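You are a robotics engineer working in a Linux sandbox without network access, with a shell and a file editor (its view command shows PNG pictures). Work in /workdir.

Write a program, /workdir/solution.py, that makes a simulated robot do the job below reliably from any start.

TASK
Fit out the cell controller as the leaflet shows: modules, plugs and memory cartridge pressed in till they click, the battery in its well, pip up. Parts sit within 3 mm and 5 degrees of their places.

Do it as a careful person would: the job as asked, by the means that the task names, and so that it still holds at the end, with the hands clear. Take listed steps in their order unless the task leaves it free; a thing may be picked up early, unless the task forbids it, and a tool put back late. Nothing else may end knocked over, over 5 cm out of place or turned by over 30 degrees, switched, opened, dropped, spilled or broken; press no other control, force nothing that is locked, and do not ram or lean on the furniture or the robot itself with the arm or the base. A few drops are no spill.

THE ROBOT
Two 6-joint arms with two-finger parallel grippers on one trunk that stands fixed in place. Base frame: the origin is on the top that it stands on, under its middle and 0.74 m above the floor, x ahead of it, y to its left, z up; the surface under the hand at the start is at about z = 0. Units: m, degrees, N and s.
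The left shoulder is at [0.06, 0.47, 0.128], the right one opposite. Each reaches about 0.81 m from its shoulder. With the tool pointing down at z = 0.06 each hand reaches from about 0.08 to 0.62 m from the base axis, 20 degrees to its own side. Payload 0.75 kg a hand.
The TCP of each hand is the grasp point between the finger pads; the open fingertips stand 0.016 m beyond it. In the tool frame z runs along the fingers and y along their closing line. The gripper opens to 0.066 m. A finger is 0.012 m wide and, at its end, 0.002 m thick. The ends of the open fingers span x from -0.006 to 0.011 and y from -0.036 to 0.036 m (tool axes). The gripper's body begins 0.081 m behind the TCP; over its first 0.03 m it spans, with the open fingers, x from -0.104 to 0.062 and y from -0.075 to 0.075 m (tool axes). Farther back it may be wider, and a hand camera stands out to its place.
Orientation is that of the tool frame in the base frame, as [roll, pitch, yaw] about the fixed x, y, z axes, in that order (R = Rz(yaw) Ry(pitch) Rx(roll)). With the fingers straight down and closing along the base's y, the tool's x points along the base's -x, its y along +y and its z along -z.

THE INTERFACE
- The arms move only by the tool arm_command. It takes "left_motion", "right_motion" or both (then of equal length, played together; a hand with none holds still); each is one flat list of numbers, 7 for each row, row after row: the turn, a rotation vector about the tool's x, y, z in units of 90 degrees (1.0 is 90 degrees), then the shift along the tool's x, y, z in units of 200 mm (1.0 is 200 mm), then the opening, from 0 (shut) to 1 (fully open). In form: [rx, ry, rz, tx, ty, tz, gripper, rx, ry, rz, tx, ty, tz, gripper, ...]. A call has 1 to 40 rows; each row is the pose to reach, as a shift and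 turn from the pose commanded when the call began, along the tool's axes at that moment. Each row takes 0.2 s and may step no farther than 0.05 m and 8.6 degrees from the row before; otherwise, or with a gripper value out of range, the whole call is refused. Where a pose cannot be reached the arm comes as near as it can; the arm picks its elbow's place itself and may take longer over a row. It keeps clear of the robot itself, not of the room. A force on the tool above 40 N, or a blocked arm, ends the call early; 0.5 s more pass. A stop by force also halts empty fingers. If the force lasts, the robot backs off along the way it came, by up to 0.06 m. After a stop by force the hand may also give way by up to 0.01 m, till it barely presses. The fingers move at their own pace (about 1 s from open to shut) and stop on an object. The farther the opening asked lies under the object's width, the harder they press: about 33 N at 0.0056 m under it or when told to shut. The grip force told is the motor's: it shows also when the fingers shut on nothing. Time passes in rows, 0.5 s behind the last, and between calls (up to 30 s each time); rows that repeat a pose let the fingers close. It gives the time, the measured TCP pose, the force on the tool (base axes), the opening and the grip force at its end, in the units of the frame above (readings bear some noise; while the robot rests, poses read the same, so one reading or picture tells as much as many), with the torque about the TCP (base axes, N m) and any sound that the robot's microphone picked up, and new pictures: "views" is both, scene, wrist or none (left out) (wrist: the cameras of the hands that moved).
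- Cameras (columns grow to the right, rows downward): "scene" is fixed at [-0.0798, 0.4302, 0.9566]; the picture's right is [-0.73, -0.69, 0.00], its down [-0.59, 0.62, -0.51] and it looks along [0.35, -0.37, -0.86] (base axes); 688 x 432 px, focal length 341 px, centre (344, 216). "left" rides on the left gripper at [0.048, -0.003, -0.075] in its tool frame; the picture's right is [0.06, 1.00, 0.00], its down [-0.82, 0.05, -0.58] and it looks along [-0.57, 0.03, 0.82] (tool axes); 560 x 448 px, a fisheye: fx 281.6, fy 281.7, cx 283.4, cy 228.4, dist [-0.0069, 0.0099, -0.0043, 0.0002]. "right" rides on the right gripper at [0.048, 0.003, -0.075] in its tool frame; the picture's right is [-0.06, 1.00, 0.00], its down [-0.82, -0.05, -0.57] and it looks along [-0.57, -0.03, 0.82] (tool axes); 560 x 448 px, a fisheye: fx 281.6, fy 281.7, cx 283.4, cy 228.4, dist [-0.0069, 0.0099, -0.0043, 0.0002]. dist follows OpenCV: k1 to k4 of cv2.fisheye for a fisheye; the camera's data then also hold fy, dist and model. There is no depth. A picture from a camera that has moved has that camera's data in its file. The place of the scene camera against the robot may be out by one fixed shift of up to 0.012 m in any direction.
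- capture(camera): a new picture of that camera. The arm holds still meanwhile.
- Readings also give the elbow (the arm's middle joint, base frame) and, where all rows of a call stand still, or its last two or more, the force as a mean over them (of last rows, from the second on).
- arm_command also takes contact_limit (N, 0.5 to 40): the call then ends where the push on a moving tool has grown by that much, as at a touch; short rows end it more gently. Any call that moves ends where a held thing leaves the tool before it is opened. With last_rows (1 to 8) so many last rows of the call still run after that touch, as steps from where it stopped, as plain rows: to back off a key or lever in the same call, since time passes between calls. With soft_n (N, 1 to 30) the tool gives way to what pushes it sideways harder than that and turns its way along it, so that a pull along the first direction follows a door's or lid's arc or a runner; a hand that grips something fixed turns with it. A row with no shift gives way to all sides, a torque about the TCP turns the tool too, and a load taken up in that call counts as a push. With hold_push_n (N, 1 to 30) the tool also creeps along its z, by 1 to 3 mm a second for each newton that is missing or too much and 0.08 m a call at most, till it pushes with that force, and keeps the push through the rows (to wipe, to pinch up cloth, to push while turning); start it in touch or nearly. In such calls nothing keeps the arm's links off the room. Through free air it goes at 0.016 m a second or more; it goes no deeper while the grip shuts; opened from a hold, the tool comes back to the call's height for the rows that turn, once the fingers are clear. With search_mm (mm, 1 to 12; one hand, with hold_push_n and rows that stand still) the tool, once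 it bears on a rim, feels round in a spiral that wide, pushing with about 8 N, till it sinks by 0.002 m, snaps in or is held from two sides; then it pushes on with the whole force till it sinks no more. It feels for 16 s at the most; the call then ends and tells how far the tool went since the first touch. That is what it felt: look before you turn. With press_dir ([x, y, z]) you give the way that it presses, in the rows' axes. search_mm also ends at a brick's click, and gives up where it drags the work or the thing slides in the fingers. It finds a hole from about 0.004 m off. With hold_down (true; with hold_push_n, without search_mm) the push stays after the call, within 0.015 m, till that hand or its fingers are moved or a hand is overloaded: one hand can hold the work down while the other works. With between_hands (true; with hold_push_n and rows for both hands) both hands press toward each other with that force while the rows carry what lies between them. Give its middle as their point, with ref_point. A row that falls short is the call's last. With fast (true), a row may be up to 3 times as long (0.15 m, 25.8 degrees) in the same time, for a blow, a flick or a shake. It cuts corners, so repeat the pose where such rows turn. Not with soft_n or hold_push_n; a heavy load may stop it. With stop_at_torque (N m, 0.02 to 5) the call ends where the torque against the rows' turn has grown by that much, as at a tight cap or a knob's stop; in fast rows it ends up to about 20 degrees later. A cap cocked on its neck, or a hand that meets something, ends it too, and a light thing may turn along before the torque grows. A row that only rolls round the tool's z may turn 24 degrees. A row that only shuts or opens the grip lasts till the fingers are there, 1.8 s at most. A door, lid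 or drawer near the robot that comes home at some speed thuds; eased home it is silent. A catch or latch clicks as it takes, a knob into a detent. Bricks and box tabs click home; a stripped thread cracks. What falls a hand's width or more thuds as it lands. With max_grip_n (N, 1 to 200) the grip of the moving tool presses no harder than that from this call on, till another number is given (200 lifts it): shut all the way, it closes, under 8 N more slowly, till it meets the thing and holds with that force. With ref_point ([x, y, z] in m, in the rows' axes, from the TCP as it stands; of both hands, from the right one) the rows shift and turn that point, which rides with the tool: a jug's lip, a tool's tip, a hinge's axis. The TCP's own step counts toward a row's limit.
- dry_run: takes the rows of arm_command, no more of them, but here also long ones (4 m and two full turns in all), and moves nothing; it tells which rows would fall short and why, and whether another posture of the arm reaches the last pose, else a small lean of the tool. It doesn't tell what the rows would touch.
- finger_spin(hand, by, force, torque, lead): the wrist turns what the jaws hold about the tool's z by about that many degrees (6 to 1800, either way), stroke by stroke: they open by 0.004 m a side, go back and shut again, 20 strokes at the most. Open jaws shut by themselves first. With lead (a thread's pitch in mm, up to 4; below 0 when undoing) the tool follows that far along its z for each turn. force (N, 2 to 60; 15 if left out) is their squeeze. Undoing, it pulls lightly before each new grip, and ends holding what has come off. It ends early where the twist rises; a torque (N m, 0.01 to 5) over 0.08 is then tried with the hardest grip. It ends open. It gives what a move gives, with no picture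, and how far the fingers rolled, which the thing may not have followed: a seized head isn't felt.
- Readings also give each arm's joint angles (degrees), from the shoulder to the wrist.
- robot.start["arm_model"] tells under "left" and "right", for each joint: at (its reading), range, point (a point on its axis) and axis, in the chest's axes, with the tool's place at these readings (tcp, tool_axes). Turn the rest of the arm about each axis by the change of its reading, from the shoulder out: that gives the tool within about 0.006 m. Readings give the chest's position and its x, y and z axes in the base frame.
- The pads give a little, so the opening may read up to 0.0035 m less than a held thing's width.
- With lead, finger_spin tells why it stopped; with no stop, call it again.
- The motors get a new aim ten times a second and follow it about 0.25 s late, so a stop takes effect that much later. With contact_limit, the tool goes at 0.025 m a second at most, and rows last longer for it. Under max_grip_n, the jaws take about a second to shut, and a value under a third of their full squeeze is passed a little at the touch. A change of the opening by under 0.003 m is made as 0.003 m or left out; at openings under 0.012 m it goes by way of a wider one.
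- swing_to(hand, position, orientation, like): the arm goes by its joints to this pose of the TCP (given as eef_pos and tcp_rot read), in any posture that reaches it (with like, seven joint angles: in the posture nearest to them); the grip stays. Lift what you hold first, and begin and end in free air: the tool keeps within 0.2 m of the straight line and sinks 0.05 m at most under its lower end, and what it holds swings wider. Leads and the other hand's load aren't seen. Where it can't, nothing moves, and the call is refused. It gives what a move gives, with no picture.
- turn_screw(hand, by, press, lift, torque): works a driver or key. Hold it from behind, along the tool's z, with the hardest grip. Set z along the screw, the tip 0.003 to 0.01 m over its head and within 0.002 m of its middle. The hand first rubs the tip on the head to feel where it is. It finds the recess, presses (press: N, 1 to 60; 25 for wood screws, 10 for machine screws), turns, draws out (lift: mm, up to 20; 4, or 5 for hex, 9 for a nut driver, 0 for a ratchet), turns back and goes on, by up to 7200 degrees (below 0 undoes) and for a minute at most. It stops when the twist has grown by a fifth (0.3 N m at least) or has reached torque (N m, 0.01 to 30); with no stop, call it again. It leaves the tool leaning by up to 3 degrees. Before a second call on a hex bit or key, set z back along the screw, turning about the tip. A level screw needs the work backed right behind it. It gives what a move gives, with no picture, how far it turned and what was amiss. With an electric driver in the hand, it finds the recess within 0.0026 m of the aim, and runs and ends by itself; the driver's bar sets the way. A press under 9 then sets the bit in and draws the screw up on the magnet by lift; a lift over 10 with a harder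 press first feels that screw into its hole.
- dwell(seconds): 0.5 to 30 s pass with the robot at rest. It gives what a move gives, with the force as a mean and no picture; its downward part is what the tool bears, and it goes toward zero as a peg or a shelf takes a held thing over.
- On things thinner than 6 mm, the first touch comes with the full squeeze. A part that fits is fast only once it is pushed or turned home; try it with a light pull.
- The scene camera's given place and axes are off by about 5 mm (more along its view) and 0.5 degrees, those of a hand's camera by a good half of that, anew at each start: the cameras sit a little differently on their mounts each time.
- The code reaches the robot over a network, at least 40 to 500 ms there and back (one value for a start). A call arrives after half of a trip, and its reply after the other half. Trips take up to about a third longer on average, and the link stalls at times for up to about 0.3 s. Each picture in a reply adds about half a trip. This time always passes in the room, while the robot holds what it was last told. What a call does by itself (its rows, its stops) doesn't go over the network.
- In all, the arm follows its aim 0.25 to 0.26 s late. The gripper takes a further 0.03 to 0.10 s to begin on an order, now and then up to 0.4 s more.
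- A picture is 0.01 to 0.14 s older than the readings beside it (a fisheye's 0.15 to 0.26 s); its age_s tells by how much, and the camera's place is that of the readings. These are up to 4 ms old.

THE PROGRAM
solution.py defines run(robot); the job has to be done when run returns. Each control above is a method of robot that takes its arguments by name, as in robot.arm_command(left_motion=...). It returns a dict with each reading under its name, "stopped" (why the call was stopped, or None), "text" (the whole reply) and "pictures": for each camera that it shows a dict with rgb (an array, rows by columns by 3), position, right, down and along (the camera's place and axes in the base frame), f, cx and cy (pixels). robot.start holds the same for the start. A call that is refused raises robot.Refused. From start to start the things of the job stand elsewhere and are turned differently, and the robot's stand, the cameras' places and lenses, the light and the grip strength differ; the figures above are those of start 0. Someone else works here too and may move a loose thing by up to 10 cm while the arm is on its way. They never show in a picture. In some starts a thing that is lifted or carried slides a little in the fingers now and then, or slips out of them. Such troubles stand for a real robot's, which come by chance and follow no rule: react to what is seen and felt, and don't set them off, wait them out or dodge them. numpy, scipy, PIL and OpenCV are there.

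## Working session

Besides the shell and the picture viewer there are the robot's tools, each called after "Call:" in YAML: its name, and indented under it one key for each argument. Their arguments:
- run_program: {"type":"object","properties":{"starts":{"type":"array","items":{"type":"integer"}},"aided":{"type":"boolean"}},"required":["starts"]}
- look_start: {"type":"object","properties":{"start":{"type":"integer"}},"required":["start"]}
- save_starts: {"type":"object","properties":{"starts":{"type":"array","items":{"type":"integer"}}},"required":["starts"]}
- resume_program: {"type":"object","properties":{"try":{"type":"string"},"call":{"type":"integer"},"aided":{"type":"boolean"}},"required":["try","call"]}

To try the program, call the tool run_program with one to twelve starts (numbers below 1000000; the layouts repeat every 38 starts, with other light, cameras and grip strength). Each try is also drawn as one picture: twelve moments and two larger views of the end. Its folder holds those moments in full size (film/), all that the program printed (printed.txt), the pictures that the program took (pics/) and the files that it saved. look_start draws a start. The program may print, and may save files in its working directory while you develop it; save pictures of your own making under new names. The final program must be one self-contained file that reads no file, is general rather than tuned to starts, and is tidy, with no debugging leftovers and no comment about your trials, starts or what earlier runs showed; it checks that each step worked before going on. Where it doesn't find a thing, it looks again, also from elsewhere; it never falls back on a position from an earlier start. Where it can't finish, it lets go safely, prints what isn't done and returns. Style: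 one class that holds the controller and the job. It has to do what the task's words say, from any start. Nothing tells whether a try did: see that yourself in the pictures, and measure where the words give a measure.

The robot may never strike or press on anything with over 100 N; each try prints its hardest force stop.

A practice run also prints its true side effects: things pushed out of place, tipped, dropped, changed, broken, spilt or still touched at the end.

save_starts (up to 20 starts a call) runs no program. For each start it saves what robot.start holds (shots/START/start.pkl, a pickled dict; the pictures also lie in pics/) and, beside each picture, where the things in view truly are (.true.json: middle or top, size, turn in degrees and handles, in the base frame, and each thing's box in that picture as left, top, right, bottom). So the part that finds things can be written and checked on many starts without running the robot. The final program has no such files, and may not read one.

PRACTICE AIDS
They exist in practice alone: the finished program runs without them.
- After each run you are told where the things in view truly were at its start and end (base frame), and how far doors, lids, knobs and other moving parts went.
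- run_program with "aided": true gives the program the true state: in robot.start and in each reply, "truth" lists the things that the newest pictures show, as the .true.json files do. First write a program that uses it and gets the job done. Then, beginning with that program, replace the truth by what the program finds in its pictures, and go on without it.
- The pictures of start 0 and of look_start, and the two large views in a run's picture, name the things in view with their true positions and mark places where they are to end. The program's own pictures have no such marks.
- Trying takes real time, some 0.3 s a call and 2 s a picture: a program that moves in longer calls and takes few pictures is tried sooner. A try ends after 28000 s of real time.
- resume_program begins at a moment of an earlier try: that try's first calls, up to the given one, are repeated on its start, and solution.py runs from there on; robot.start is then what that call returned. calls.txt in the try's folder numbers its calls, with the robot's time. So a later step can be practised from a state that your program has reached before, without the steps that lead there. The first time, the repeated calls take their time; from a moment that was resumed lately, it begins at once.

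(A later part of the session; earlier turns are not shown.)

Call:
run_program:
  starts: [328,329,330,331,332,333,334,335,336,337,338,339]

```text
start 328: the program ran to its end; ended at 1723 s after 714 calls; force stops 0; side effects: none; picture: runs/044_start328/film.png
truly, at the start (base frame, m): backup battery middle [0.352, 0.371, 0.013], turned -69.0 degrees; power module middle [0.212, 0.548, 0.022], turned 47.0 degrees; processor module middle [0.354, 0.481, 0.022], turned 174.0 degrees; input module middle [0.143, 0.336, 0.013], turned 12.0 degrees; output module middle [0.3, -0.02, 0.013], turned 100.0 degrees; analogue module middle [0.02, -0.108, 0.013], turned 47.0 degrees; safety module middle [0.329, -0.128, 0.013], turned 49.0 degrees; blue terminal plug middle [0.066, -0.267, 0.007], turned -8.0 degrees; red terminal plug middle [0.331, 0.057, 0.007], turned 63.0 degrees; green terminal plug middle [0.144, -0.143, 0.007], turned 42.0 degrees; yellow terminal plug middle [0.134, -0.275, 0.007], turned 37.0 degrees; orange supply plug middle [0.288, 0.258, 0.007], turned 65.0 degrees; memory cartridge middle [0.047, 0.161, 0.006], turned 50.0 degrees; leaflet middle [0.484, 0.181, 0.133], turned -92.0 degrees
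truly, at the end (base frame, m): backup battery middle [0.188, 0.108, 0.075], turned 80.0 degrees; power module middle [0.195, 0.167, 0.041], turned -90.0 degrees; processor module middle [0.195, 0.117, 0.041], turned -90.0 degrees; input module middle [0.195, 0.078, 0.041], turned -90.0 degrees; output module middle [0.195, 0.047, 0.041], turned -90.0 degrees; analogue module middle [0.195, 0.015, 0.041], turned -90.0 degrees; safety module middle [0.195, -0.016, 0.041], turned -90.0 degrees; blue terminal plug middle [0.189, 0.078, 0.072], turned -90.0 degrees; red terminal plug middle [0.189, 0.047, 0.072], turned -90.0 degrees; green terminal plug middle [0.189, 0.015, 0.072], turned -90.0 degrees; yellow terminal plug middle [0.189, -0.016, 0.072], turned -90.0 degrees; orange supply plug middle [0.187, 0.167, 0.072], turned -90.0 degrees; memory cartridge middle [0.188, 0.127, 0.075], turned -90.0 degrees; leaflet middle [0.484, 0.181, 0.133], turned -92.0 degrees
A step with the power module has not worked: stopped in row 5 (left hand): the held thing left the tool; the commanded pose is now the measured one.
A step with the input module has not worked: stopped in row 5 (left hand): the held thing left the tool; the commanded pose is now the measured one.
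A step with the input module has not worked: it faces the other way.
A step with the input module has not worked: stopped in row 5 (left hand): the held thing left the tool; the commanded pose is now the measured one.
A step with the input module has not worked: it faces the other way.
A step with the output module has not worked: it does not lie as it did.
All parts are fitted.

start 329: the program ran to its end; ended at 1548 s after 706 calls; force stops 0; side effects: none; picture: runs/044_start329/film.png
truly, at the start (base frame, m): backup battery middle [0.388, 0.098, 0.013], turned -77.0 degrees; power module middle [0.236, 0.186, 0.022], turned -13.0 degrees; processor module middle [0.328, 0.115, 0.022], turned -167.0 degrees; input module middle [0.411, 0.202, 0.013], turned 34.0 degrees; output module middle [0.205, -0.358, 0.013], turned -129.0 degrees; analogue module middle [0.326, -0.374, 0.013], turned -4.0 degrees; safety module middle [0.191, -0.265, 0.013], turned -48.0 degrees; blue terminal plug middle [0.431, 0.02, 0.007], turned -43.0 degrees; red terminal plug middle [0.327, -0.31, 0.007], turned 176.0 degrees; green terminal plug middle [0.437, -0.178, 0.007], turned -14.0 degrees; yellow terminal plug middle [0.437, -0.475, 0.007], turned -4.0 degrees; orange supply plug middle [0.393, -0.036, 0.007], turned -65.0 degrees; memory cartridge middle [0.496, 0.296, 0.006], turned 92.0 degrees; leaflet middle [0.593, -0.016, 0.133], turned -92.0 degrees
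truly, at the end (base frame, m): backup battery middle [0.288, -0.043, 0.075], turned 133.0 degrees; power module middle [0.295, 0.016, 0.041], turned -90.0 degrees; processor module middle [0.295, -0.032, 0.041], turned -90.0 degrees; input module middle [0.295, -0.073, 0.041], turned -90.0 degrees; output module middle [0.295, -0.103, 0.041], turned -90.0 degrees; analogue module middle [0.295, -0.135, 0.041], turned -90.0 degrees; safety module middle [0.295, -0.166, 0.041], turned -90.0 degrees; blue terminal plug middle [0.289, -0.073, 0.072], turned -90.0 degrees; red terminal plug middle [0.289, -0.103, 0.072], turned -90.0 degrees; green terminal plug middle [0.289, -0.135, 0.072], turned -90.0 degrees; yellow terminal plug middle [0.289, -0.166, 0.072], turned -90.0 degrees; orange supply plug middle [0.287, 0.016, 0.072], turned -90.0 degrees; memory cartridge middle [0.288, -0.022, 0.075], turned -90.0 degrees
A step with the output module has not worked: stopped in row 5 (right hand): the held thing left the tool; the commanded pose is now the measured one.
A step with the analogue module has not worked: it has slid in the fingers.
All parts are fitted.

start 330: the program ran to its end; ended at 106 s after 36 calls; force stops 0; side effects: none; picture: runs/044_start330/film.png
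truly, at the start (base frame, m): backup battery middle [0.4, 0.418, 0.013], turned 100.0 degrees; power module middle [0.325, 0.478, 0.022], turned -123.0 degrees; processor module middle [0.439, 0.269, 0.022], turned 16.0 degrees; input module middle [0.201, 0.359, 0.013], turned 10.0 degrees; output module middle [0.443, -0.403, 0.013], turned 86.0 degrees; analogue module middle [0.278, -0.248, 0.013], turned -12.0 degrees; safety module middle [0.132, -0.324, 0.013], turned -72.0 degrees; blue terminal plug middle [0.234, -0.341, 0.007], turned 147.0 degrees; red terminal plug middle [0.431, -0.323, 0.007], turned 97.0 degrees; green terminal plug middle [0.331, -0.398, 0.007], turned 109.0 degrees; yellow terminal plug middle [0.384, -0.147, 0.007], turned 21.0 degrees; orange supply plug middle [0.34, 0.252, 0.007], turned -18.0 degrees; memory cartridge middle [0.39, -0.067, 0.006], turned 180.0 degrees; leaflet middle [0.62, -0.004, 0.133], turned -83.0 degrees
truly, at the end (base frame, m): power module middle [0.325, 0.478, 0.022], turned -123.0 degrees; processor module middle [0.439, 0.269, 0.022], turned 16.0 degrees; input module middle [0.201, 0.359, 0.013], turned 10.0 degrees; output module middle [0.443, -0.403, 0.013], turned 86.0 degrees; analogue module middle [0.278, -0.248, 0.013], turned -12.0 degrees; safety module middle [0.132, -0.324, 0.013], turned -72.0 degrees; blue terminal plug middle [0.234, -0.341, 0.007], turned 147.0 degrees; red terminal plug middle [0.431, -0.323, 0.007], turned 97.0 degrees; green terminal plug middle [0.331, -0.398, 0.007], turned 109.0 degrees; yellow terminal plug middle [0.384, -0.147, 0.007], turned 21.0 degrees; orange supply plug middle [0.34, 0.252, 0.007], turned -18.0 degrees; memory cartridge middle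 [0.39, -0.067, 0.006], turned 180.0 degrees
Stopped, since the arm has fallen short.
Not fitted: power module, processor module, input module, output module, analogue module, safety module, backup battery, orange supply plug, memory cartridge, blue terminal plug, red terminal plug, green terminal plug, yellow terminal plug

start 331: the program ran to its end; ended at 1532 s after 688 calls; force stops 0; side effects: none; picture: runs/044_start331/film.png
truly, at the start (base frame, m): backup battery middle [0.25, 0.165, 0.013], turned 47.0 degrees; power module middle [0.395, -0.201, 0.022], turned -177.0 degrees; processor module middle [0.121, 0.207, 0.022], turned -40.0 degrees; input module middle [0.456, 0.062, 0.013], turned 14.0 degrees; output module middle [0.261, -0.347, 0.013], turned 129.0 degrees; analogue module middle [0.511, -0.42, 0.013], turned -155.0 degrees; safety module middle [0.457, -0.065, 0.013], turned 111.0 degrees; blue terminal plug middle [0.331, -0.507, 0.007], turned -37.0 degrees; red terminal plug middle [0.326, -0.449, 0.007], turned -45.0 degrees; green terminal plug middle [0.159, -0.261, 0.007], turned 57.0 degrees; yellow terminal plug middle [0.509, -0.316, 0.007], turned 64.0 degrees; orange supply plug middle [0.411, -0.129, 0.007], turned 168.0 degrees; memory cartridge middle [0.467, 0.239, 0.006], turned 60.0 degrees; leaflet middle [0.618, -0.034, 0.133], turned -92.0 degrees
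truly, at the end (base frame, m): backup battery middle [0.288, -0.042, 0.075], turned 48.0 degrees; power module middle [0.295, 0.017, 0.041], turned -90.0 degrees; processor module middle [0.295, -0.032, 0.041], turned -90.0 degrees; input module middle [0.295, -0.072, 0.041], turned -90.0 degrees; output module middle [0.295, -0.103, 0.041], turned -90.0 degrees; analogue module middle [0.295, -0.134, 0.041], turned -90.0 degrees; safety module middle [0.295, -0.165, 0.041], turned -90.0 degrees; blue terminal plug middle [0.289, -0.072, 0.072], turned -90.0 degrees; red terminal plug middle [0.289, -0.103, 0.072], turned -90.0 degrees; green terminal plug middle [0.289, -0.134, 0.072], turned -90.0 degrees; yellow terminal plug middle [0.289, -0.165, 0.072], turned -90.0 degrees; orange supply plug middle [0.287, 0.017, 0.072], turned -90.0 degrees; memory cartridge middle [0.288, -0.022, 0.075], turned -90.0 degrees
A step with the processor module has not worked: there is no clear way.
A step with the processor module has not worked: there is no clear way.
A step with the processor module has not worked: there is no clear way.
All parts are fitted.

start 332: the program ran to its end; ended at 1423 s after 624 calls; force stops 0; side effects: none; picture: runs/044_start332/film.png
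truly, at the start (base frame, m): backup battery middle [0.349, 0.099, 0.013], turned 83.0 degrees; power module middle [0.127, 0.055, 0.022], turned 117.0 degrees; processor module middle [0.379, 0.292, 0.022], turned -110.0 degrees; input module middle [0.249, 0.34, 0.013], turned 172.0 degrees; output module middle [0.363, -0.032, 0.013], turned -100.0 degrees; analogue module middle [0.144, -0.326, 0.013], turned 125.0 degrees; safety module middle [0.192, -0.238, 0.013], turned 5.0 degrees; blue terminal plug middle [0.025, -0.114, 0.007], turned -156.0 degrees; red terminal plug middle [0.375, -0.147, 0.007], turned 53.0 degrees; green terminal plug middle [0.326, -0.309, 0.007], turned 174.0 degrees; yellow terminal plug middle [0.397, -0.323, 0.007], turned 46.0 degrees; orange supply plug middle [0.307, 0.164, 0.007], turned -59.0 degrees; memory cartridge middle [0.119, 0.16, 0.006], turned 133.0 degrees; leaflet middle [0.562, -0.031, 0.133], turned -96.0 degrees
truly, at the end (base frame, m): backup battery middle [0.238, 0.007, 0.075], turned 83.0 degrees; power module middle [0.245, 0.067, 0.041], turned -90.0 degrees; processor module middle [0.245, 0.017, 0.041], turned -90.0 degrees; input module middle [0.245, -0.023, 0.041], turned -90.0 degrees; output module middle [0.245, -0.054, 0.041], turned -90.0 degrees; analogue module middle [0.245, -0.084, 0.041], turned -90.0 degrees; safety module middle [0.245, -0.116, 0.041], turned -90.0 degrees; blue terminal plug middle [0.239, -0.023, 0.072], turned -90.0 degrees; red terminal plug middle [0.239, -0.054, 0.072], turned -90.0 degrees; green terminal plug middle [0.239, -0.085, 0.072], turned -90.0 degrees; yellow terminal plug middle [0.239, -0.116, 0.072], turned -90.0 degrees; orange supply plug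 middle [0.237, 0.067, 0.072], turned -90.0 degrees; memory cartridge middle [0.238, 0.027, 0.075], turned -90.0 degrees
A step with the input module has not worked: stopped in row 6 (left hand): the held thing left the tool; the commanded pose is now the measured one.
A step with the input module has not worked: it faces the other way.
All parts are fitted.

start 333: the program ran to its end; ended at 1243 s after 579 calls; force stops 0; side effects: none; picture: runs/044_start333/film.png
truly, at the start (base frame, m): backup battery middle [0.393, 0.066, 0.013], turned -91.0 degrees; power module middle [0.353, 0.331, 0.022], turned 45.0 degrees; processor module middle [0.338, 0.235, 0.022], turned 108.0 degrees; input module middle [0.466, 0.466, 0.013], turned 41.0 degrees; output module middle [0.4, -0.191, 0.013], turned 164.0 degrees; analogue module middle [0.25, -0.417, 0.013], turned 67.0 degrees; safety module middle [0.428, -0.046, 0.013], turned 86.0 degrees; blue terminal plug middle [0.317, -0.264, 0.007], turned -158.0 degrees; red terminal plug middle [0.172, -0.026, 0.007], turned -55.0 degrees; green terminal plug middle [0.37, -0.409, 0.007], turned -26.0 degrees; yellow terminal plug middle [0.309, -0.336, 0.007], turned -114.0 degrees; orange supply plug middle [0.306, 0.437, 0.007], turned -71.0 degrees; memory cartridge middle [0.177, 0.195, 0.006], turned 121.0 degrees; leaflet middle [0.604, 0.066, 0.133], turned -96.0 degrees
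truly, at the end (base frame, m): backup battery middle [0.288, 0.058, 0.075], turned -92.0 degrees; power module middle [0.295, 0.117, 0.041], turned -90.0 degrees; processor module middle [0.295, 0.068, 0.041], turned -90.0 degrees; input module middle [0.295, 0.028, 0.041], turned -90.0 degrees; output module middle [0.295, -0.003, 0.041], turned -90.0 degrees; analogue module middle [0.295, -0.034, 0.041], turned -90.0 degrees; safety module middle [0.295, -0.065, 0.041], turned -90.0 degrees; blue terminal plug middle [0.289, 0.028, 0.072], turned -90.0 degrees; red terminal plug middle [0.289, -0.004, 0.072], turned -90.0 degrees; green terminal plug middle [0.289, -0.034, 0.072], turned -90.0 degrees; yellow terminal plug middle [0.289, -0.065, 0.072], turned -90.0 degrees; orange supply plug middle [0.287, 0.117, 0.072], turned -90.0 degrees; memory cartridge middle [0.288, 0.078, 0.075], turned -89.0 degrees
All parts are fitted.

start 334: the program ran to its end; ended at 1609 s after 714 calls; force stops 0; side effects: none; picture: runs/044_start334/film.png
truly, at the start (base frame, m): backup battery middle [0.399, -0.014, 0.013], turned 144.0 degrees; power module middle [0.08, 0.243, 0.022], turned 79.0 degrees; processor module middle [0.213, 0.443, 0.022], turned 34.0 degrees; input module middle [0.123, 0.01, 0.013], turned -93.0 degrees; output module middle [0.443, 0.069, 0.013], turned -21.0 degrees; analogue module middle [0.206, -0.182, 0.013], turned -107.0 degrees; safety module middle [0.398, -0.081, 0.013], turned 113.0 degrees; blue terminal plug middle [0.324, -0.153, 0.007], turned 171.0 degrees; red terminal plug middle [0.178, -0.352, 0.007], turned -55.0 degrees; green terminal plug middle [0.444, -0.393, 0.007], turned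 -75.0 degrees; yellow terminal plug middle [0.414, -0.189, 0.007], turned 101.0 degrees; orange supply plug middle [0.468, 0.168, 0.007], turned 107.0 degrees; memory cartridge middle [0.19, 0.116, 0.006], turned 153.0 degrees; leaflet middle [0.616, 0.031, 0.133], turned -96.0 degrees
truly, at the end (base frame, m): backup battery middle [0.288, 0.057, 0.075], turned 145.0 degrees; power module middle [0.295, 0.117, 0.041], turned -90.0 degrees; processor module middle [0.295, 0.068, 0.041], turned -90.0 degrees; input module middle [0.295, 0.028, 0.041], turned -90.0 degrees; output module middle [0.295, -0.004, 0.041], turned -90.0 degrees; analogue module middle [0.295, -0.034, 0.041], turned -90.0 degrees; safety module middle [0.295, -0.065, 0.041], turned -90.0 degrees; blue terminal plug middle [0.289, 0.028, 0.072], turned -90.0 degrees; red terminal plug middle [0.289, -0.004, 0.072], turned -90.0 degrees; green terminal plug middle [0.289, -0.034, 0.072], turned -90.0 degrees; yellow terminal plug middle [0.289, -0.066, 0.072], turned -90.0 degrees; orange supply plug middle [0.287, 0.117, 0.073], turned -90.0 degrees; memory cartridge middle [0.288, 0.078, 0.075], turned -89.0 degrees
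A step with the processor module has not worked: it has slid in the fingers.
A step with the analogue module has not worked: stopped in row 5 (right hand): the held thing left the tool; the commanded pose is now the measured one.
A step with the safety module has not worked: stopped in row 19 (right hand): the held thing left the tool; the commanded pose is now the measured one.
A step with the green terminal plug has not worked: the grip has missed.
All parts are fitted.

start 335: the program ran to its end; ended at 1350 s after 687 calls; force stops 0; side effects: none; picture: runs/044_start335/film.png
truly, at the start (base frame, m): backup battery middle [0.235, 0.224, 0.013], turned -127.0 degrees; power module middle [0.426, -0.017, 0.022], turned -8.0 degrees; processor module middle [0.066, 0.104, 0.022], turned -71.0 degrees; input module middle [0.296, 0.387, 0.013], turned 92.0 degrees; output module middle [0.273, -0.272, 0.013], turned 171.0 degrees; analogue module middle [0.447, -0.373, 0.013], turned -132.0 degrees; safety module middle [0.348, -0.168, 0.013], turned 7.0 degrees; blue terminal plug middle [0.167, 0.004, 0.007], turned 67.0 degrees; red terminal plug middle [0.457, -0.097, 0.007], turned 89.0 degrees; green terminal plug middle [0.256, -0.195, 0.007], turned 72.0 degrees; yellow terminal plug middle [0.38, -0.284, 0.007], turned -164.0 degrees; orange supply plug middle [0.25, 0.268, 0.007], turned -3.0 degrees; memory cartridge middle [0.415, 0.184, 0.006], turned 176.0 degrees; leaflet middle [0.599, 0.103, 0.133], turned -88.0 degrees
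truly, at the end (base frame, m): backup battery middle [0.288, 0.057, 0.075], turned -132.0 degrees; power module middle [0.295, 0.117, 0.041], turned -90.0 degrees; processor module middle [0.295, 0.067, 0.041], turned -90.0 degrees; input module middle [0.295, 0.028, 0.041], turned -90.0 degrees; output module middle [0.295, -0.004, 0.041], turned -90.0 degrees; analogue module middle [0.295, -0.035, 0.041], turned -90.0 degrees; safety module middle [0.295, -0.066, 0.041], turned -90.0 degrees; blue terminal plug middle [0.289, 0.028, 0.072], turned -90.0 degrees; red terminal plug middle [0.289, -0.004, 0.072], turned -89.0 degrees; green terminal plug middle [0.289, -0.035, 0.072], turned -90.0 degrees; yellow terminal plug middle [0.289, -0.066, 0.072], turned -90.0 degrees; orange supply plug middle [0.287, 0.117, 0.072], turned -90.0 degrees; memory cartridge middle [0.288, 0.077, 0.075], turned -90.0 degrees
A step with the power module has not worked: it has slid in the fingers.
A step with the output module has not worked: stopped in row 6 (right hand): the held thing left the tool; the commanded pose is now the measured one.
A step with the output module has not worked: it faces the other way.
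All parts are fitted.

start 336: the program ran to its end; ended at 1429 s after 659 calls; force stops 0; side effects: none; picture: runs/044_start336/film.png
truly, at the start (base frame, m): backup battery middle [0.103, 0.137, 0.013], turned 20.0 degrees; power module middle [0.304, 0.183, 0.022], turned 51.0 degrees; processor module middle [0.409, 0.23, 0.022], turned -7.0 degrees; input module middle [0.101, 0.27, 0.013], turned 150.0 degrees; output module middle [0.033, -0.111, 0.013], turned -14.0 degrees; analogue module middle [0.211, -0.395, 0.013], turned -89.0 degrees; safety module middle [0.452, -0.397, 0.013], turned -54.0 degrees; blue terminal plug middle [0.367, -0.095, 0.007], turned -108.0 degrees; red terminal plug middle [0.082, -0.002, 0.007], turned 9.0 degrees; green terminal plug middle [0.133, -0.203, 0.007], turned 104.0 degrees; yellow terminal plug middle [0.316, -0.043, 0.007], turned 72.0 degrees; orange supply plug middle [0.312, 0.341, 0.007], turned 179.0 degrees; memory cartridge middle [0.333, 0.051, 0.006], turned -53.0 degrees; leaflet middle [0.555, -0.096, 0.133], turned -101.0 degrees
truly, at the end (base frame, m): backup battery middle [0.238, 0.007, 0.075], turned 10.0 degrees; power module middle [0.245, 0.067, 0.041], turned -90.0 degrees; processor module middle [0.245, 0.018, 0.041], turned -90.0 degrees; input module middle [0.245, -0.022, 0.041], turned -90.0 degrees; output module middle [0.245, -0.053, 0.041], turned -90.0 degrees; analogue module middle [0.245, -0.084, 0.041], turned -90.0 degrees; safety module middle [0.245, -0.115, 0.041], turned -90.0 degrees; blue terminal plug middle [0.239, -0.022, 0.072], turned -90.0 degrees; red terminal plug middle [0.239, -0.054, 0.072], turned -90.0 degrees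; green terminal plug middle [0.239, -0.085, 0.072], turned -90.0 degrees; yellow terminal plug middle [0.239, -0.115, 0.072], turned -90.0 degrees; orange supply plug middle [0.237, 0.067, 0.072], turned -90.0 degrees; memory cartridge middle [0.238, 0.028, 0.075], turned -90.0 degrees
A step with the power module has not worked: stopped in row 34 (left hand): the held thing left the tool; the commanded pose is now the measured one.
A step with the power module has not worked: it faces the other way.
All parts are fitted.

start 337: the program ran to its end; ended at 1393 s after 629 calls; force stops 0; side effects: none; picture: runs/044_start337/film.png
truly, at the start (base frame, m): backup battery middle [0.158, 0.243, 0.013], turned -7.0 degrees; power module middle [0.328, 0.416, 0.022], turned 52.0 degrees; processor module middle [0.235, 0.185, 0.022], turned -70.0 degrees; input module middle [0.048, 0.281, 0.013], turned 34.0 degrees; output module middle [0.253, -0.337, 0.013], turned -138.0 degrees; analogue module middle [0.104, -0.103, 0.013], turned 158.0 degrees; safety module middle [0.464, -0.17, 0.013], turned -18.0 degrees; blue terminal plug middle [0.338, -0.095, 0.007], turned 121.0 degrees; red terminal plug middle [0.372, -0.261, 0.007], turned -139.0 degrees; green terminal plug middle [0.096, -0.221, 0.007], turned -98.0 degrees; yellow terminal plug middle [0.219, -0.48, 0.007], turned 127.0 degrees; orange supply plug middle [0.105, -0.005, 0.007], turned 98.0 degrees; memory cartridge middle [0.345, 0.346, 0.006], turned -116.0 degrees; leaflet middle [0.547, 0.037, 0.133], turned -74.0 degrees
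truly, at the end (base frame, m): backup battery middle [0.238, 0.007, 0.075], turned -8.0 degrees; power module middle [0.245, 0.066, 0.041], turned -90.0 degrees; processor module middle [0.245, 0.017, 0.041], turned -90.0 degrees; input module middle [0.245, -0.023, 0.041], turned -90.0 degrees; output module middle [0.245, -0.054, 0.041], turned -90.0 degrees; analogue module middle [0.245, -0.085, 0.041], turned -90.0 degrees; safety module middle [0.245, -0.116, 0.041], turned -90.0 degrees; blue terminal plug middle [0.239, -0.023, 0.073], turned -90.0 degrees; red terminal plug middle [0.239, -0.054, 0.072], turned -90.0 degrees; green terminal plug middle [0.239, -0.085, 0.072], turned -90.0 degrees; yellow terminal plug middle [0.239, -0.116, 0.072], turned -90.0 degrees; orange supply plug middle [0.237, 0.067, 0.072], turned -90.0 degrees; memory cartridge middle [0.238, 0.027, 0.075], turned -90.0 degrees
A step with the power module has not worked: stopped in row 5 (left hand): the held thing left the tool; the commanded pose is now the measured one.
All parts are fitted.

start 338: the program ran to its end; ended at 1478 s after 578 calls; force stops 0; side effects: none; picture: runs/044_start338/film.png
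truly, at the start (base frame, m): backup battery middle [0.461, 0.336, 0.013], turned -105.0 degrees; power module middle [0.211, 0.38, 0.022], turned -161.0 degrees; processor module middle [0.424, -0.068, 0.022], turned -103.0 degrees; input module middle [0.146, 0.07, 0.013], turned 107.0 degrees; output module middle [0.142, -0.055, 0.013], turned -162.0 degrees; analogue module middle [0.461, -0.248, 0.013], turned 33.0 degrees; safety module middle [0.261, -0.369, 0.013], turned -83.0 degrees; blue terminal plug middle [0.216, -0.078, 0.007], turned -140.0 degrees; red terminal plug middle [0.204, -0.23, 0.007], turned 150.0 degrees; green terminal plug middle [0.33, -0.184, 0.007], turned 52.0 degrees; yellow terminal plug middle [0.447, 0.04, 0.007], turned -64.0 degrees; orange supply plug middle [0.387, 0.266, 0.007], turned 180.0 degrees; memory cartridge middle [0.457, 0.132, 0.006], turned 54.0 degrees; leaflet middle [0.611, 0.089, 0.133], turned -92.0 degrees
truly, at the end (base frame, m): backup battery middle [0.288, 0.057, 0.075], turned -105.0 degrees; power module middle [0.295, 0.116, 0.041], turned -90.0 degrees; processor module middle [0.295, 0.067, 0.041], turned -90.0 degrees; input module middle [0.295, 0.027, 0.041], turned -90.0 degrees; output module middle [0.295, -0.004, 0.041], turned -90.0 degrees; analogue module middle [0.295, -0.035, 0.041], turned -90.0 degrees; safety module middle [0.295, -0.065, 0.041], turned -90.0 degrees; blue terminal plug middle [0.289, 0.027, 0.072], turned -90.0 degrees; red terminal plug middle [0.289, -0.004, 0.072], turned -90.0 degrees; green terminal plug middle [0.289, -0.035, 0.072], turned -90.0 degrees; yellow terminal plug middle [0.289, -0.066, 0.072], turned -90.0 degrees; orange supply plug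 middle [0.287, 0.117, 0.072], turned -90.0 degrees; memory cartridge middle [0.288, 0.077, 0.075], turned -90.0 degrees
All parts are fitted.

start 339: the program ran to its end; ended at 1594 s after 665 calls; force stops 0; side effects: none; picture: runs/044_start339/film.png
truly, at the start (base frame, m): backup battery middle [0.135, 0.154, 0.013], turned 49.0 degrees; power module middle [0.251, 0.106, 0.022], turned -77.0 degrees; processor module middle [-0.015, 0.122, 0.022], turned -26.0 degrees; input module middle [0.066, 0.283, 0.013], turned -26.0 degrees; output module middle [0.246, -0.067, 0.013], turned 145.0 degrees; analogue module middle [0.19, -0.251, 0.013], turned 21.0 degrees; safety module middle [-0.005, -0.168, 0.013], turned 88.0 degrees; blue terminal plug middle [0.228, -0.165, 0.007], turned 170.0 degrees; red terminal plug middle [0.366, -0.282, 0.007], turned -64.0 degrees; green terminal plug middle [0.204, -0.367, 0.007], turned 36.0 degrees; orange supply plug middle [0.167, 0.299, 0.007], turned 112.0 degrees; memory cartridge middle [0.092, 0.209, 0.006], turned 5.0 degrees; leaflet middle [0.408, -0.009, 0.133], turned -92.0 degrees
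truly, at the end (base frame, m): backup battery middle [0.138, 0.008, 0.075], turned 51.0 degrees; power module middle [0.145, 0.067, 0.041], turned -90.0 degrees; processor module middle [0.145, 0.018, 0.041], turned -90.0 degrees; input module middle [0.145, -0.022, 0.041], turned -90.0 degrees; output module middle [0.145, -0.053, 0.041], turned -90.0 degrees; analogue module middle [0.145, -0.085, 0.041], turned -90.0 degrees; safety module middle [0.145, -0.115, 0.041], turned -90.0 degrees; blue terminal plug middle [0.139, -0.023, 0.072], turned -90.0 degrees; red terminal plug middle [0.139, -0.054, 0.072], turned -90.0 degrees; green terminal plug middle [0.139, -0.085, 0.072], turned -90.0 degrees; yellow terminal plug middle [0.139, -0.116, 0.072], turned -90.0 degrees; orange supply plug middle [0.137, 0.067, 0.072], turned -90.0 degrees; memory cartridge middle [0.138, 0.028, 0.075], turned -90.0 degrees
A step with the power module has not worked: stopped in row 21 (left hand): the held thing left the tool; the commanded pose is now the measured one.
A step with the power module has not worked: something has been moved.
A step with the power module has not worked: stopped in row 7 (left hand): the held thing left the tool; the commanded pose is now the measured one.
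A step with the output module has not worked: it has slid in the fingers.
All parts are fitted.
```

```bash
cd /workdir && sed -n 860,1290p solution.py
```

```text
        level = pose(axes=T[:3, :3].T)
        others = [(inv(T) @ place, np.array([(-HALF[other], HALF[other])])) for other, place in self.where.items()
                  if other != name and np.linalg.norm(place[:3, 3] - T[:3, 3]) < 0.12]
        spin = 0.01 if "battery" in name and abs(T[2, 2]) > 0.5 else 2.5 * sigma
        seen, _, score = self.fit(view, inv(camera) @ T, lambda eye: self.part_edges(name, eye), others,
                                  spread([sigma, sigma, 0.7, 0.3, 0.3, spin], level), 30)
        axes = levelled((camera @ seen)[:3, :3])
        return pose(self.on_level(view, self.project(view, seen[:3, 3]), T[2, 3]), axes), score

    def tints(self, view, T, points):
        """The tint at points of a part, and whether most of them show."""
        self.colours(view)
        pixels = self.project(view, apply(inv(self.camera(view)) @ T, points * MM))
        tint = cv2.remap(view["tint"], *np.float32(np.moveaxis(pixels, -1, 0)), cv2.INTER_LINEAR)
        return tint, self.look_up(view["open"], pixels).mean() > 0.8

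    def brightness(self, view, name, T):
        """How much brighter than the table the part's lighter half is."""
        return np.percentile(self.tints(view, T, 0.5 * CORNERS[None] * HALF[name] / MM)[0][..., 2], 75)

    def marks(self, view, name, T):
        """How well the part's marks bear out that its top is where T has it: over 1 is sure, under -1 surely not."""
        half, colour, cap = HALF[name] / MM, *PARTS[name][1:]
        eye = apply(inv(T), self.camera(view)[:3, 3]) / MM
        facing = (abs(eye) - half) / np.linalg.norm(eye)
        if "plug" in name:
            x, y = np.meshgrid(np.arange(-2, 2.1), np.arange(-12, 12.1, 0.5))
            tint, shown = self.tints(view, T, np.stack([x, y, 0 * x + np.sign(eye[2]) * half[2]], -1))
            screws = (tint - cv2.GaussianBlur(tint, (1, 0), sigmaX=0, sigmaY=4)).mean(1).std(0).sum()
            return np.sign(eye[2]) * np.log(screws / 0.03 + 0.01) * 2 * np.clip(4 * facing[2], 0, 1) * shown
        if "battery" in name:
            tint, shown = self.tints(view, T, circle(0, 0, np.sign(eye[2]) * 12, 3, count=12)[None, :, :3] / MM)
            metal = np.clip((0.17 - np.median(tint[..., 1])) / 0.04, -2, 2)
            return np.sign(eye[2]) * metal * np.clip(4 * facing[2], 0, 1) * shown
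        axis = int(facing[1] > facing[0] and "module" in name)
        across, offset = np.meshgrid(np.linspace(-0.7, 0.7, 12) * half[1 - axis], [-4, -3, -2, 2, 3, 4])
        points = np.sign(eye[axis]) * half[axis] * np.eye(3)[axis] + across[..., None] * np.eye(3)[1 - axis]
        tint, shown = self.tints(view, T, points + (offset + (half[2] - cap if "module" in name else -6))[..., None] * Z)
        step = tint[3:].mean(0) - tint[:3].mean(0)
        step = np.c_[step[:, 0] + step[:, 2], step[:, 2], step[:, 1] + step[:, 2]]
        step = step @ unit(np.array(STEPS[colour], float))
        usual = 0.09 if colour == "light" else 0.04
        return (np.median(step) if "module" in name else step.mean()) / usual * shown * (facing[axis] > 0.15)

    def lettering(self, view, T):
        """How much more fine print a module's top bears at the back, where it belongs, than at the front."""
        x, y = np.meshgrid(np.arange(-6, 6.1, 0.5), np.arange(14.5, 20.6, 0.5))
        amounts = []
        for side in (1, -1):
            tint, shown = self.tints(view, T, np.stack([x, side * y, 0 * x + 29], -1))
            green = tint[..., 2] - tint[..., 2].mean(0)
            green = green - green.mean(1, keepdims=True)
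            fine = cv2.GaussianBlur(green - cv2.GaussianBlur(green, (0, 0), 2), (0, 0), 0.8)
            amounts.append(fine.std() + 0.002 if shown else np.nan)
        return np.nan_to_num(np.log(amounts[0] / amounts[1]))

    def recognise(self, view, name, place, reach, rests):
        """The part's best pose near that place in the picture, with the merit of its shape and the verdict of its marks."""
        capped = "module" in name and PARTS[name][1] in COLOURS
        found = []
        for rest in rests:
            on_end = rest in ("upright", "head")
            yaws = [0] if "battery" in name and on_end else range(0, 360 if capped and not on_end else 180, 15)
            poses = [self.resting(name, place, rest, yaw) for yaw in yaws]
            score, T = max(self.match(view, name, poses, reach), key=lambda f: f[0])
            if score < 0.4 or (PARTS[name][1] == "white" and self.brightness(view, name, T) < -0.08):
                continue
            turns = (0,) if len(yaws) != 12 else (0, 180) if PARTS[name][1] in COLOURS else (0, 90, 180, 270)
            for angle in turns:
                fitted, edges = self.fit_lying(view, name, pose(T[:3, 3], turn(Z, angle) @ T[:3, :3]), 2.5)
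                found.append((fitted, score + edges, self.marks(view, name, fitted)))
        return max(found, key=lambda f: 8 * f[1] + min(f[2], 3) + 0.02 * f[2], default=(None, 0, 0))

    # ---------------------------------------------------------------- looking round

    def viewpoints(self, hand, target, distances, leans, bearings=(-180, 180), count=200):
        """Tool poses from which the camera sees the target."""
        pick = self.random.uniform
        for _ in range(count):
            axes = turn(Z, pick(*bearings)) @ turn(Y, pick(*leans)) @ turn(Z, pick(-180, 180)) @ DOWN
            ray = unit(np.array([pick(-0.25, 0.05), pick(-0.1, 0.1), 1]))
            yield pose(target - axes @ (pick(*distances) * ray + self.lens(hand)[:3, 3]), axes)

    def look_from(self, hand, poses, value=lambda q: 0, gap=0.015):
        """Goes to the best of the poses that is clear, and gives the picture from there."""
        obstacles = self.obstacles(hand)
        postures = [q for q in (self.joints_for(hand, T) for T in poses) if self.slack(hand, q) > 0]
        for q in sorted(postures, key=lambda q: abs(q - self.joints(hand)).max() / 100 + (self.slack(hand, q) < 0.3) - value(q)):
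            if min(self.clearance(hand, q, obstacles)) > gap:
                self.take_turn(hand)
                self.widen(hand, 0.066)
                path = self.route(hand, self.joints(hand), q, obstacles)
                if path is not None and self.accepted(hand, path):
                    self.require(self.follow(hand, path, views="wrist"))
                    return self.picture(hand)
        return None

    def look_at(self, place, distances, leans, bearings):
        """A picture of that place, by the hand that is best placed for it."""
        hands = sorted(HANDS, key=lambda h: np.linalg.norm(place - SHOULDER[h]) - 0.15 * (h == self.working))
        return next(filter(None, (self.look_from(h, self.viewpoints(h, place, distances, leans, bearings)) for h in hands)), None)

    def find_leaflet(self, views):
        """Fits the rim of the leaflet's white face to the pictures; tells whether its foot and a side were seen."""
        rim = outline(-210, 210, 4, 300, 0, step=20)
        probes = apply(LEAFLET_FACE, rim[:, :3] + np.array([4, 12, 30, -4, -12, -30])[:, None, None] * MM * rim[:, 6:9])
        mean, deviation = np.array([self.rack[0, 3] + 0.3, self.rack[1, 3], -90]), np.array([0.08, 0.12, 12])
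        for view in views:
            self.colours(view)
            view["white"] = np.clip((view["tint"] @ (1, -1, 0) - 0.05) / 0.07, 0, 1) * (view["tint"][..., 2] > -0.35)
        for _ in range(6):
            tries = mean + deviation * self.random.normal(size=(1000, 3))
            points = np.array([apply(pose((x, y, 0), turn(Z, yaw)), probes) for x, y, yaw in tries])
            scores = 0
            for view in views:
                pixels = self.project(view, apply(inv(self.camera(view)), points))
                white, shown = self.look_up(view["white"], pixels), self.look_up(view["open"], pixels)
                scores = scores + ((white[:, :3] - white[:, 3:]) * shown[:, :3] * shown[:, 3:]).mean(1)
            best = np.argsort(-scores.sum(1))[:15]
            mean, deviation = tries[best].mean(0), 1.2 * tries[best].std(0)
        foot, left, right = [scores[best[0], rim[:, 6:9] @ inward > 0.9].mean() for inward in (Y, X, -X)]
        if foot > 0.5 and left + right > 0.5:
            self.leaflet = pose((*mean[:2], 0), turn(Z, mean[2]))
        return self.leaflet is not None

    def sight_rack(self, view):
        """Finds the rack in the picture, and calibrates on it."""
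        camera = self.camera(view)
        if self.rack is None:
            T, information, score = self.search_rack(view, inv(camera) @ pose((0.24, 0, 0), turn(Z, -90)), 0.16, 3)
        else:
            T, information, score = self.search_rack(view, inv(camera) @ self.rack, 0.05, 2)
        if score < 0.52:
            return False
        if self.rack is None:
            self.rack = pose((camera @ T)[:3, 3] * (1, 1, 0), turn(Z, heading((camera @ T)[:3, 0])))
        self.calibrate(view, T, information)
        return True

    def find_workplace(self):
        """Finds the rack and the leaflet from well back, where the hands have room in any case."""
        for hand in HANDS:
            self.require(self.slide(hand, pose((0.22, self.tool(hand)[1, 3], 0.27), self.tool(hand)[:3, :3]), 1.0))
        views = []
        for hand, pitch, yaw in (("left", 0, 0), ("left", 6, -22), ("left", 12, 15), ("left", -15, 0),
                                 ("right", 0, 0), ("right", 6, 22), ("right", 12, -15), ("right", -15, 0)):
            self.take_turn(hand)
            place = (0.19, 0.17 * SHOULDER[hand][1], 0.25)
            self.travel(hand, pose(place, turn(Z, yaw) @ turn(Y, -pitch) @ DOWN), views="wrist")
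            view = self.picture(hand)
            if self.sight_rack(view):
                views.append(view)
                if len(views) > 1 and self.find_leaflet(views):
                    return
        raise Trouble("the rack and the leaflet are not to be seen")

    def calibrate_arm(self, hand):
        """Looks at the rack from the postures that tell most about the arm's errors."""
        weight = np.linalg.inv(spread([0.7, 0.7, 0.7, 0.2, 0.2, 0.2]))

        def gain(q):
            J = self.camera_rates(hand, q)[1]
            return np.linalg.slogdet(np.eye(6) + weight @ J @ self.covariance @ J.T)[1]

        target, good = apply(self.rack, np.array([0.03, -0.01, 0.02])), 0
        for _ in range(16):
            view = self.look_from(hand, self.viewpoints(hand, target, (0.18, 0.3), (0, 40), count=300), gain, 0.03)
            good += view is not None and self.sight_rack(view)
            if good == 8:
                return
        if good < 4:
            raise Trouble(f"the {hand} camera does not see the rack")

    def missing(self):
        return [name for name in PARTS if name not in self.where and name != self.load]

    def lose(self, name, place, fallen=False):
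        self.where.pop(name, None)
        self.inspected.discard(name)
        self.last_seen[name] = place
        if fallen:
            self.fallen.add(name)
            self.tumbled.add(name)

    def rests(self, name, doubting=False):
        """The ways in which to expect a part to rest."""
        if doubting or name in self.tumbled:
            return ("upright", "side", "head") if "battery" in name else tuple(RESTS)
        if name in self.where:
            up = self.where[name][2, :3]
            return (max(RESTS, key=lambda rest: RESTS[rest][2] @ (abs(up[0]), abs(up[1]), up[2])),)
        return ("upright",) if "battery" in name else ("side", "upright") if name in self.last_seen else ("side",)

    def free_ground(self, view, ignore, stride):
        """The points on the table that a grid of pixels looks at, and which of them no known thing hides."""
        eye, (height, width) = self.camera(view)[:3, 3], view["open"].shape
        ground = self.on_level(view, np.mgrid[:width:stride, :height:stride].T + stride / 2 - 1, 0)
        rays = ground + np.linspace(0.1, 0.9, 16)[:, None, None, None] ** 2 * (eye - ground)
        return ground, (self.distance(rays, self.obstacles(view["hand"], ignore)).min(0) > 0.003) & self.on_table(ground)

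    def patches(self, view, sought):
        """Colours, places and sizes of the patches that nothing but a sought part accounts for."""
        eye = self.camera(view)[:3, 3]
        free = np.uint8(self.free_ground(view, sought, 4)[1])
        free = cv2.resize(free, view["open"].shape[::-1], interpolation=cv2.INTER_NEAREST)
        for tone in list(COLOURS)[1:]:
            mask = cv2.morphologyEx(free * (self.colours(view)[tone] > 0.5), cv2.MORPH_OPEN, np.ones((3, 3)))
            _, _, stats, centres = cv2.connectedComponentsWithStats(mask)
            for area, place in zip(stats[1:, 4], self.on_level(view, centres[1:], 0.015)):
                far = np.linalg.norm(place - eye)
                if far < 0.48:
                    yield tone, place, np.sqrt(area) * far / view["f"]

    def spot(self, view, sought, names, doubting):
        """Clues to the named ones of the sought parts in the picture: weight (over one is sure), name and pose."""
        for tone, place, size in self.patches(view, sought):
            for name in names:
                bulk, colour = np.cbrt(np.prod(2 * HALF[name])), PARTS[name][1]
                if tone == (colour if colour in COLOURS else "grey") and 0.4 < size / bulk < 1.7:
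                    reach = (0.6 if "module" in name and tone != "grey" else 0.4) * bulk
                    T, merit, verdict = self.recognise(view, name, place, reach, self.rests(name, doubting))
                    if merit > 1.1 and (verdict > 2 or "module" not in name):
                        yield merit - 0.43 + 0.06 * (min(verdict, 8) - 4) * ("module" in name), name, T

    def weigh(self, clues, sought):
        """Gives each sought part the place of its best clue that no better one claims; tells which parts stay in doubt."""
        chosen = {}
        for weight, name, T in sorted(clues, key=lambda clue: -clue[0] - 0.4 * ("module" in clue[1])):
            if name not in chosen and not any(np.all(abs(apply(inv(near), T[:3, 3])) < HALF[other] + HALF[name][0])
                                              for other, (_, near) in chosen.items()):
                chosen[name] = weight, T
        self.where = {name: T for name, T in self.where.items() if name not in sought}
        self.where.update({name: T for name, (_, T) in chosen.items()})
        return [name for name in sought if name not in chosen or chosen[name][0] < 1]

    def look_over(self, points, interest):
        """Takes a picture that shows much of what is of interest at those points; gives it, and the points that it shows."""
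        sides = {hand: interest * (np.linalg.norm(points - SHOULDER[hand], axis=1) < 0.56) for hand in HANDS}
        hand = max(HANDS, key=lambda h: sides[h].sum() * (2.5 if h == self.working else 1))
        optics = dict(self.robot.start["pictures"][hand], hand=hand, width=0.066)
        mask = self.unhidden(optics)

        def shown(q):
            local = apply(inv(self.tool(hand, q) @ self.lens(hand)), points)
            return self.look_up(mask, self.project(optics, local)) * (np.linalg.norm(local, axis=1) < 0.4)

        targets = self.random.choice(points, 40, p=sides[hand] / sides[hand].sum())
        poses = [T for target in targets for T in self.viewpoints(hand, target, (0.2, 0.32), (0, 40), count=8)]
        view = self.look_from(hand, poses, lambda q: 6 * interest @ shown(q) / sides[hand].sum(), 0.025)
        return view, shown(self.joints(hand))

    def survey(self):
        """Looks over the table till each part has a place; most where one has gone missing or is in doubt."""
        points = np.array([(x, y, 0.01) for x in np.arange(-0.06, 0.7, 0.04) for y in np.arange(-0.6, 0.61, 0.04)])
        points = points[self.on_table(points) & (self.distance(points, self.obstacles(self.working, PARTS)) > 0.01)]
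        unseen = np.exp(-(np.linalg.norm(points - (0.25, 0, 0), axis=1) / 0.6) ** 4)
        sought = doubtful = self.missing()
        clues, patience = [], 3 + len(sought)
        for count in range(36):
            if count == 22 and self.missing():
                self.inspected.clear()
                sought = doubtful = [name for name in PARTS if name not in self.fitted]
            hints = [(self.where[name][:3, 3], 0.04) if name in self.where else (self.last_seen[name], 0.13)
                     for name in doubtful if name in self.where or name in self.last_seen]
            interest = unseen * (bool(self.missing()) + 1e-6 + sum(
                40 * np.exp(-(np.linalg.norm((points - place)[:, :2], axis=1) / radius) ** 2) for place, radius in hints))
            view, shown = self.look_over(points, interest)
            if view is not None:
                unseen[shown] *= 0.2
                clues += self.spot(view, sought, doubtful, count >= patience)
                doubtful = self.weigh(clues, sought)
            if not doubtful or (count >= patience and not self.missing()):
                return
        for name in self.missing():
            self.lose(name, self.last_seen.get(name, self.rack[:3, 3]), True)
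        if self.missing():
            raise Trouble("not found: " + ", ".join(self.missing()))

    def review(self, view):
        """Gives up the loose parts whose places show bare table."""
        bare = cv2.erode(np.uint8(self.colours(view)["table"] > 0.6), np.ones((9, 9)))
        back = inv(self.camera(view))
        for name, T in list(self.where.items()):
            local = apply(back @ T, 0.6 * CORNERS * HALF[name])
            gone = np.linalg.norm(local[0]) < 0.25 and self.look_up(bare, self.project(view, local)).all()
            if gone and name not in self.fitted:
                self.lose(name, T[:3, 3])

    def inspect(self, name):
        """Looks at a part closely, till it is sure where the part lies and which end is its top."""
        misses = 0
        for count in range(7):
            T = self.where[name]
            telling = T[:3, 0 if "cartridge" in name else 2]
            bearing = heading(telling) + 180 * (count % 2)
            bearings = (-180, 180) if count % 3 == 2 or abs(telling[2]) > 0.5 else (bearing - 35, bearing + 35)
            view = self.look_at(T[:3, 3], (0.15, 0.21), (20 + 3 * count, 40 + 3 * count), bearings)
            if view is None:
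                continue
            self.review(view)
            if self.missing():
                return
            seen, merit, verdict = self.recognise(view, name, T[:3, 3], 0.02, self.rests(name, misses > 1))
            if merit < 1.1 or verdict < -1:
                misses += 1
                continue
            agrees = seen[:3, 2] @ T[:3, 2] > 0.9
            self.where[name] = seen @ HALF_TURN if agrees and seen[:3, 1] @ T[:3, 1] < 0 else seen
            if verdict > (2.5 if "module" in name else 0.8) and merit > 1.5 - 0.3 * agrees - 0.03 * count:
                self.inspected.add(name)
                return
        self.lose(name, self.where[name][:3, 3], True)
        raise Trouble("it cannot be made out")

    # ---------------------------------------------------------------- a part that has fallen

    def scenery(self):
        """The things that are known to stand on the table, as boxes: pose, bounds and colour."""
        things = [(self.rack, bounds, "rack") for bounds in self.rack_model()[1]]
        things += [(self.rack, box(-139.5, 139.5, -55.2, 50.2, 0, 3), "plate"),
                   (self.rack, box(-115, 115, -30, 30, 0, RACK_FLOOR), "rack")]
        things += [(self.rack, box(x - width / 2, x + width / 2, -39, -30, 22, 22.5), label if label in COLOURS else "grey")
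                   for x, width, label in zip(SLOTS.values(), SLOT_WIDTHS, LABELS)]
        things += [(T, np.array([corners.min(0), corners.max(0)]), tone)
                   for name, T in self.where.items() for tone, corners in self.layers(name) if tone]
        if "processor module" in self.fitted:
            things.append((self.where["processor module"], box(-22, 22, -26, 26, 28, 29.5), "dark"))
        return things

    def relief(self):
        """A map, by the millimetre, of the heights below which a fallen part cannot lie, and above which nothing bears it."""
        heights = np.zeros((1600, 1200), np.float32)
        shapes = [apply(T, bounds.mean(0) + CORNERS * (bounds[1] - bounds[0]) / 2) for T, bounds, _ in self.scenery()]
        for corners in sorted(shapes, key=lambda c: c[:, 2].max()):
            cv2.fillConvexPoly(heights, cv2.convexHull(np.int32(corners[:, :2] / MM + MAP_ORIGIN)), corners[:, 2].max())
        sockets = 0.01 * (heights > 0.06)
        low, high = cv2.erode(heights, np.ones((7, 7))), cv2.dilate(heights, np.ones((11, 11)))
        return np.stack([low - sockets - 0.002, high + 0.004], -1)

    def surprise(self, view, name):
        """How much better than the known things each colour of the part explains a pixel; and where the pixel's ray ends."""
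        maps, eye = self.colours(view), self.camera(view)[:3, 3]
        ground, free = self.free_ground(view, self.missing(), 2)
        share, tones = np.ones(free.shape), np.where(free, "table", "anything")
        for T, bounds, tone in self.scenery():
            spans = (bounds[:, None, None] - apply(inv(T), eye)) / ((ground - eye) @ T[:3, :3] + 1e-9)
            enter = spans.min(0).max(-1)
            hit = (enter > 0) & (enter < np.minimum(share, spans.max(0).min(-1)))
            share[hit], tones[hit] = enter[hit], tone
        explained = np.max([cv2.dilate(np.uint8(tones == tone), np.ones((3, 3))) * maps.get(tone, view["open"])[::2, ::2]
                            for tone in np.unique(tones)], 0)
        gains = [cv2.blur(np.float32(maps[tone][::2, ::2] - explained), (3, 3)) for tone, _ in self.layers(name) if tone]
        return np.stack([gains[0], gains[-1], share * np.linalg.norm(ground - eye, axis=-1)], -1), unit(ground - eye)

    def presence(self, views, name, places, axes):
        """For each pose of the part, the share of its surface that shows where nothing else explains the pictures."""
        normals, points = np.trunc(SURFACE) / HALF[name], SURFACE * HALF[name]
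        capped = points[:, 2] > HALF[name][2] - PARTS[name][2] * MM
        total = 0
        for view in views:
            back = inv(self.camera(view))
            turned = np.swapaxes(back[:3, :3] @ axes, 1, 2)
            local = points @ turned + apply(back, places)[:, None]
            far = np.linalg.norm(local, axis=-1)
            facing = np.maximum(-((normals @ turned) * local).sum(-1) / far, 0)
            body, cap, behind = np.moveaxis(self.look_up(view["surprise"][0], self.project(view, local) / 2), -1, 0)
            total = total + (facing * (far < behind + 0.002) * np.where(capped, cap, body)).sum(1)
        return 4 * total / abs(normals).sum() / len(views)

    def supported(self, relief, name, places, axes):
        """The places, raised or lowered so that the part neither floats nor reaches into anything."""
        points = np.vstack([SURFACE, CORNERS]) * HALF[name] @ np.swapaxes(axes, 1, 2)
        limits = (self.look_up(relief, (points + places[:, None])[..., :2] / MM + MAP_ORIGIN) - points[..., 2:]).max(1)
        return np.c_[places[:, :2], np.clip(places[:, 2], *limits.T)]

    def gather(self, views, name, relief, count=400):
        """Lets random poses of the part climb to where the pictures show it; gives their presence and them, the best first."""
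        size, seeds, odds = np.linalg.norm(HALF[name]), [], []
        for view in views:
            maps, rays = view["surprise"]
            far = maps[..., 2] - size * self.random.uniform(0.5, 3, maps.shape[:2])
            seeds.append(self.camera(view)[:3, 3] + (far[..., None] * rays).reshape(-1, 3))
            near = np.exp(-np.linalg.norm((seeds[-1] - self.last_seen[name])[:, :2], axis=1) / 0.08)
            odds.append((np.maximum(maps[..., 1], 0) ** 4 * far ** 2 * (far < 0.45)).ravel() * near + 1e-20)
        places = self.random.choice(np.vstack(seeds), 10 * count, p=np.hstack(odds) / np.sum(odds))
        axes = Rotation.from_quat(self.random.normal(size=(len(places), 4))).as_matrix()
        places = self.supported(relief, name, places, axes)
        scores = self.presence(views, name, places, axes)
        for step in np.geomspace(0.4, 0.04, 70):
            best = np.argsort(-scores)[:int(count * (step / 0.4) ** 0.5)]
            scores, places, axes = scores[best], places[best], axes[best]
            turned = Rotation.from_rotvec(step * self.random.normal(size=places.shape)).as_matrix() @ axes
            moved = self.supported(relief, name, places + 0.5 * step * size * self.random.normal(size=places.shape), turned)
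            tried = self.presence(views, name, moved, turned)
            better = tried > scores
            scores[better], places[better], axes[better] = tried[better], moved[better], turned[better]
        return [(scores[i], pose(places[i], axes[i])) for i in np.argsort(-scores)]

    def fit_free(self, views, name, T, sigmas):
        """Refines a part's pose by its edges in one picture after the other; gives the pose and each share of edges met."""
        covariance, scores = spread(sigmas), []
        hiding = [(self.rack, self.rack_model()[1])] + [(place, np.array([(-HALF[other], HALF[other])]))
                                                        for other, place in self.where.items()
                                                        if other != name and np.linalg.norm((place - T)[:3, 3]) < 0.12]
        for view in views:
            camera, solids = self.camera(view), [(inv(T) @ place, boxes) for place, boxes in hiding]
            seen, information, score = self.fit(view, inv(camera) @ T, lambda eye: self.part_edges(name, eye),
                                                solids, covariance, 20)
            T, scores = camera @ seen, scores + [score]
            covariance = np.linalg.inv(np.linalg.inv(covariance) + information / 3) + spread([0.6, 0.6, 0.6, 0.5, 0.5, 0.5])
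        return T, np.array(scores)

    def pin_down(self, views, name, relief, poses):
        """The pose near one of those that agrees best with the pictures: its merit, the share of it that edges give, and it."""
        size, found = np.linalg.norm(HALF[name]) / MM, []
        for T in poses:
            T, scores = self.fit_free(2 * views, name, T, [1 + size / 25] * 3 + [6] * 3)
            places, axes, scores = T[None, :3, 3], T[None, :3, :3], scores[len(views):]
            afloat = np.linalg.norm(self.supported(relief, name, places, axes) - places)
            edges = (scores.sum() + 0.3) / (np.count_nonzero(scores) + 1) - afloat / 0.02
            found.append((edges + self.presence(views, name, places, axes)[0], edges, T))
        return max(found, key=lambda f: f[0])

    def locate(self, views, name, relief, found):
        """What pin_down gives for the poses found and for the part's seat, and then for turns of the best."""
        seat = self.rack @ self.seat_of(name)
        poses = [T for _, T in found[:12] + found[12::8]]
        poses += [pose(np.r_[self.random.normal(size=2) * 0.002 * i, 0.008]) @ seat for i in range(4)]
        best = self.pin_down(views, name, relief, poses)
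        T = best[2]
        poses = [T @ pose(axes=axes) for axes in Rotation.create_group("O").as_matrix() if axes[:, 0].sum() > 0]
```

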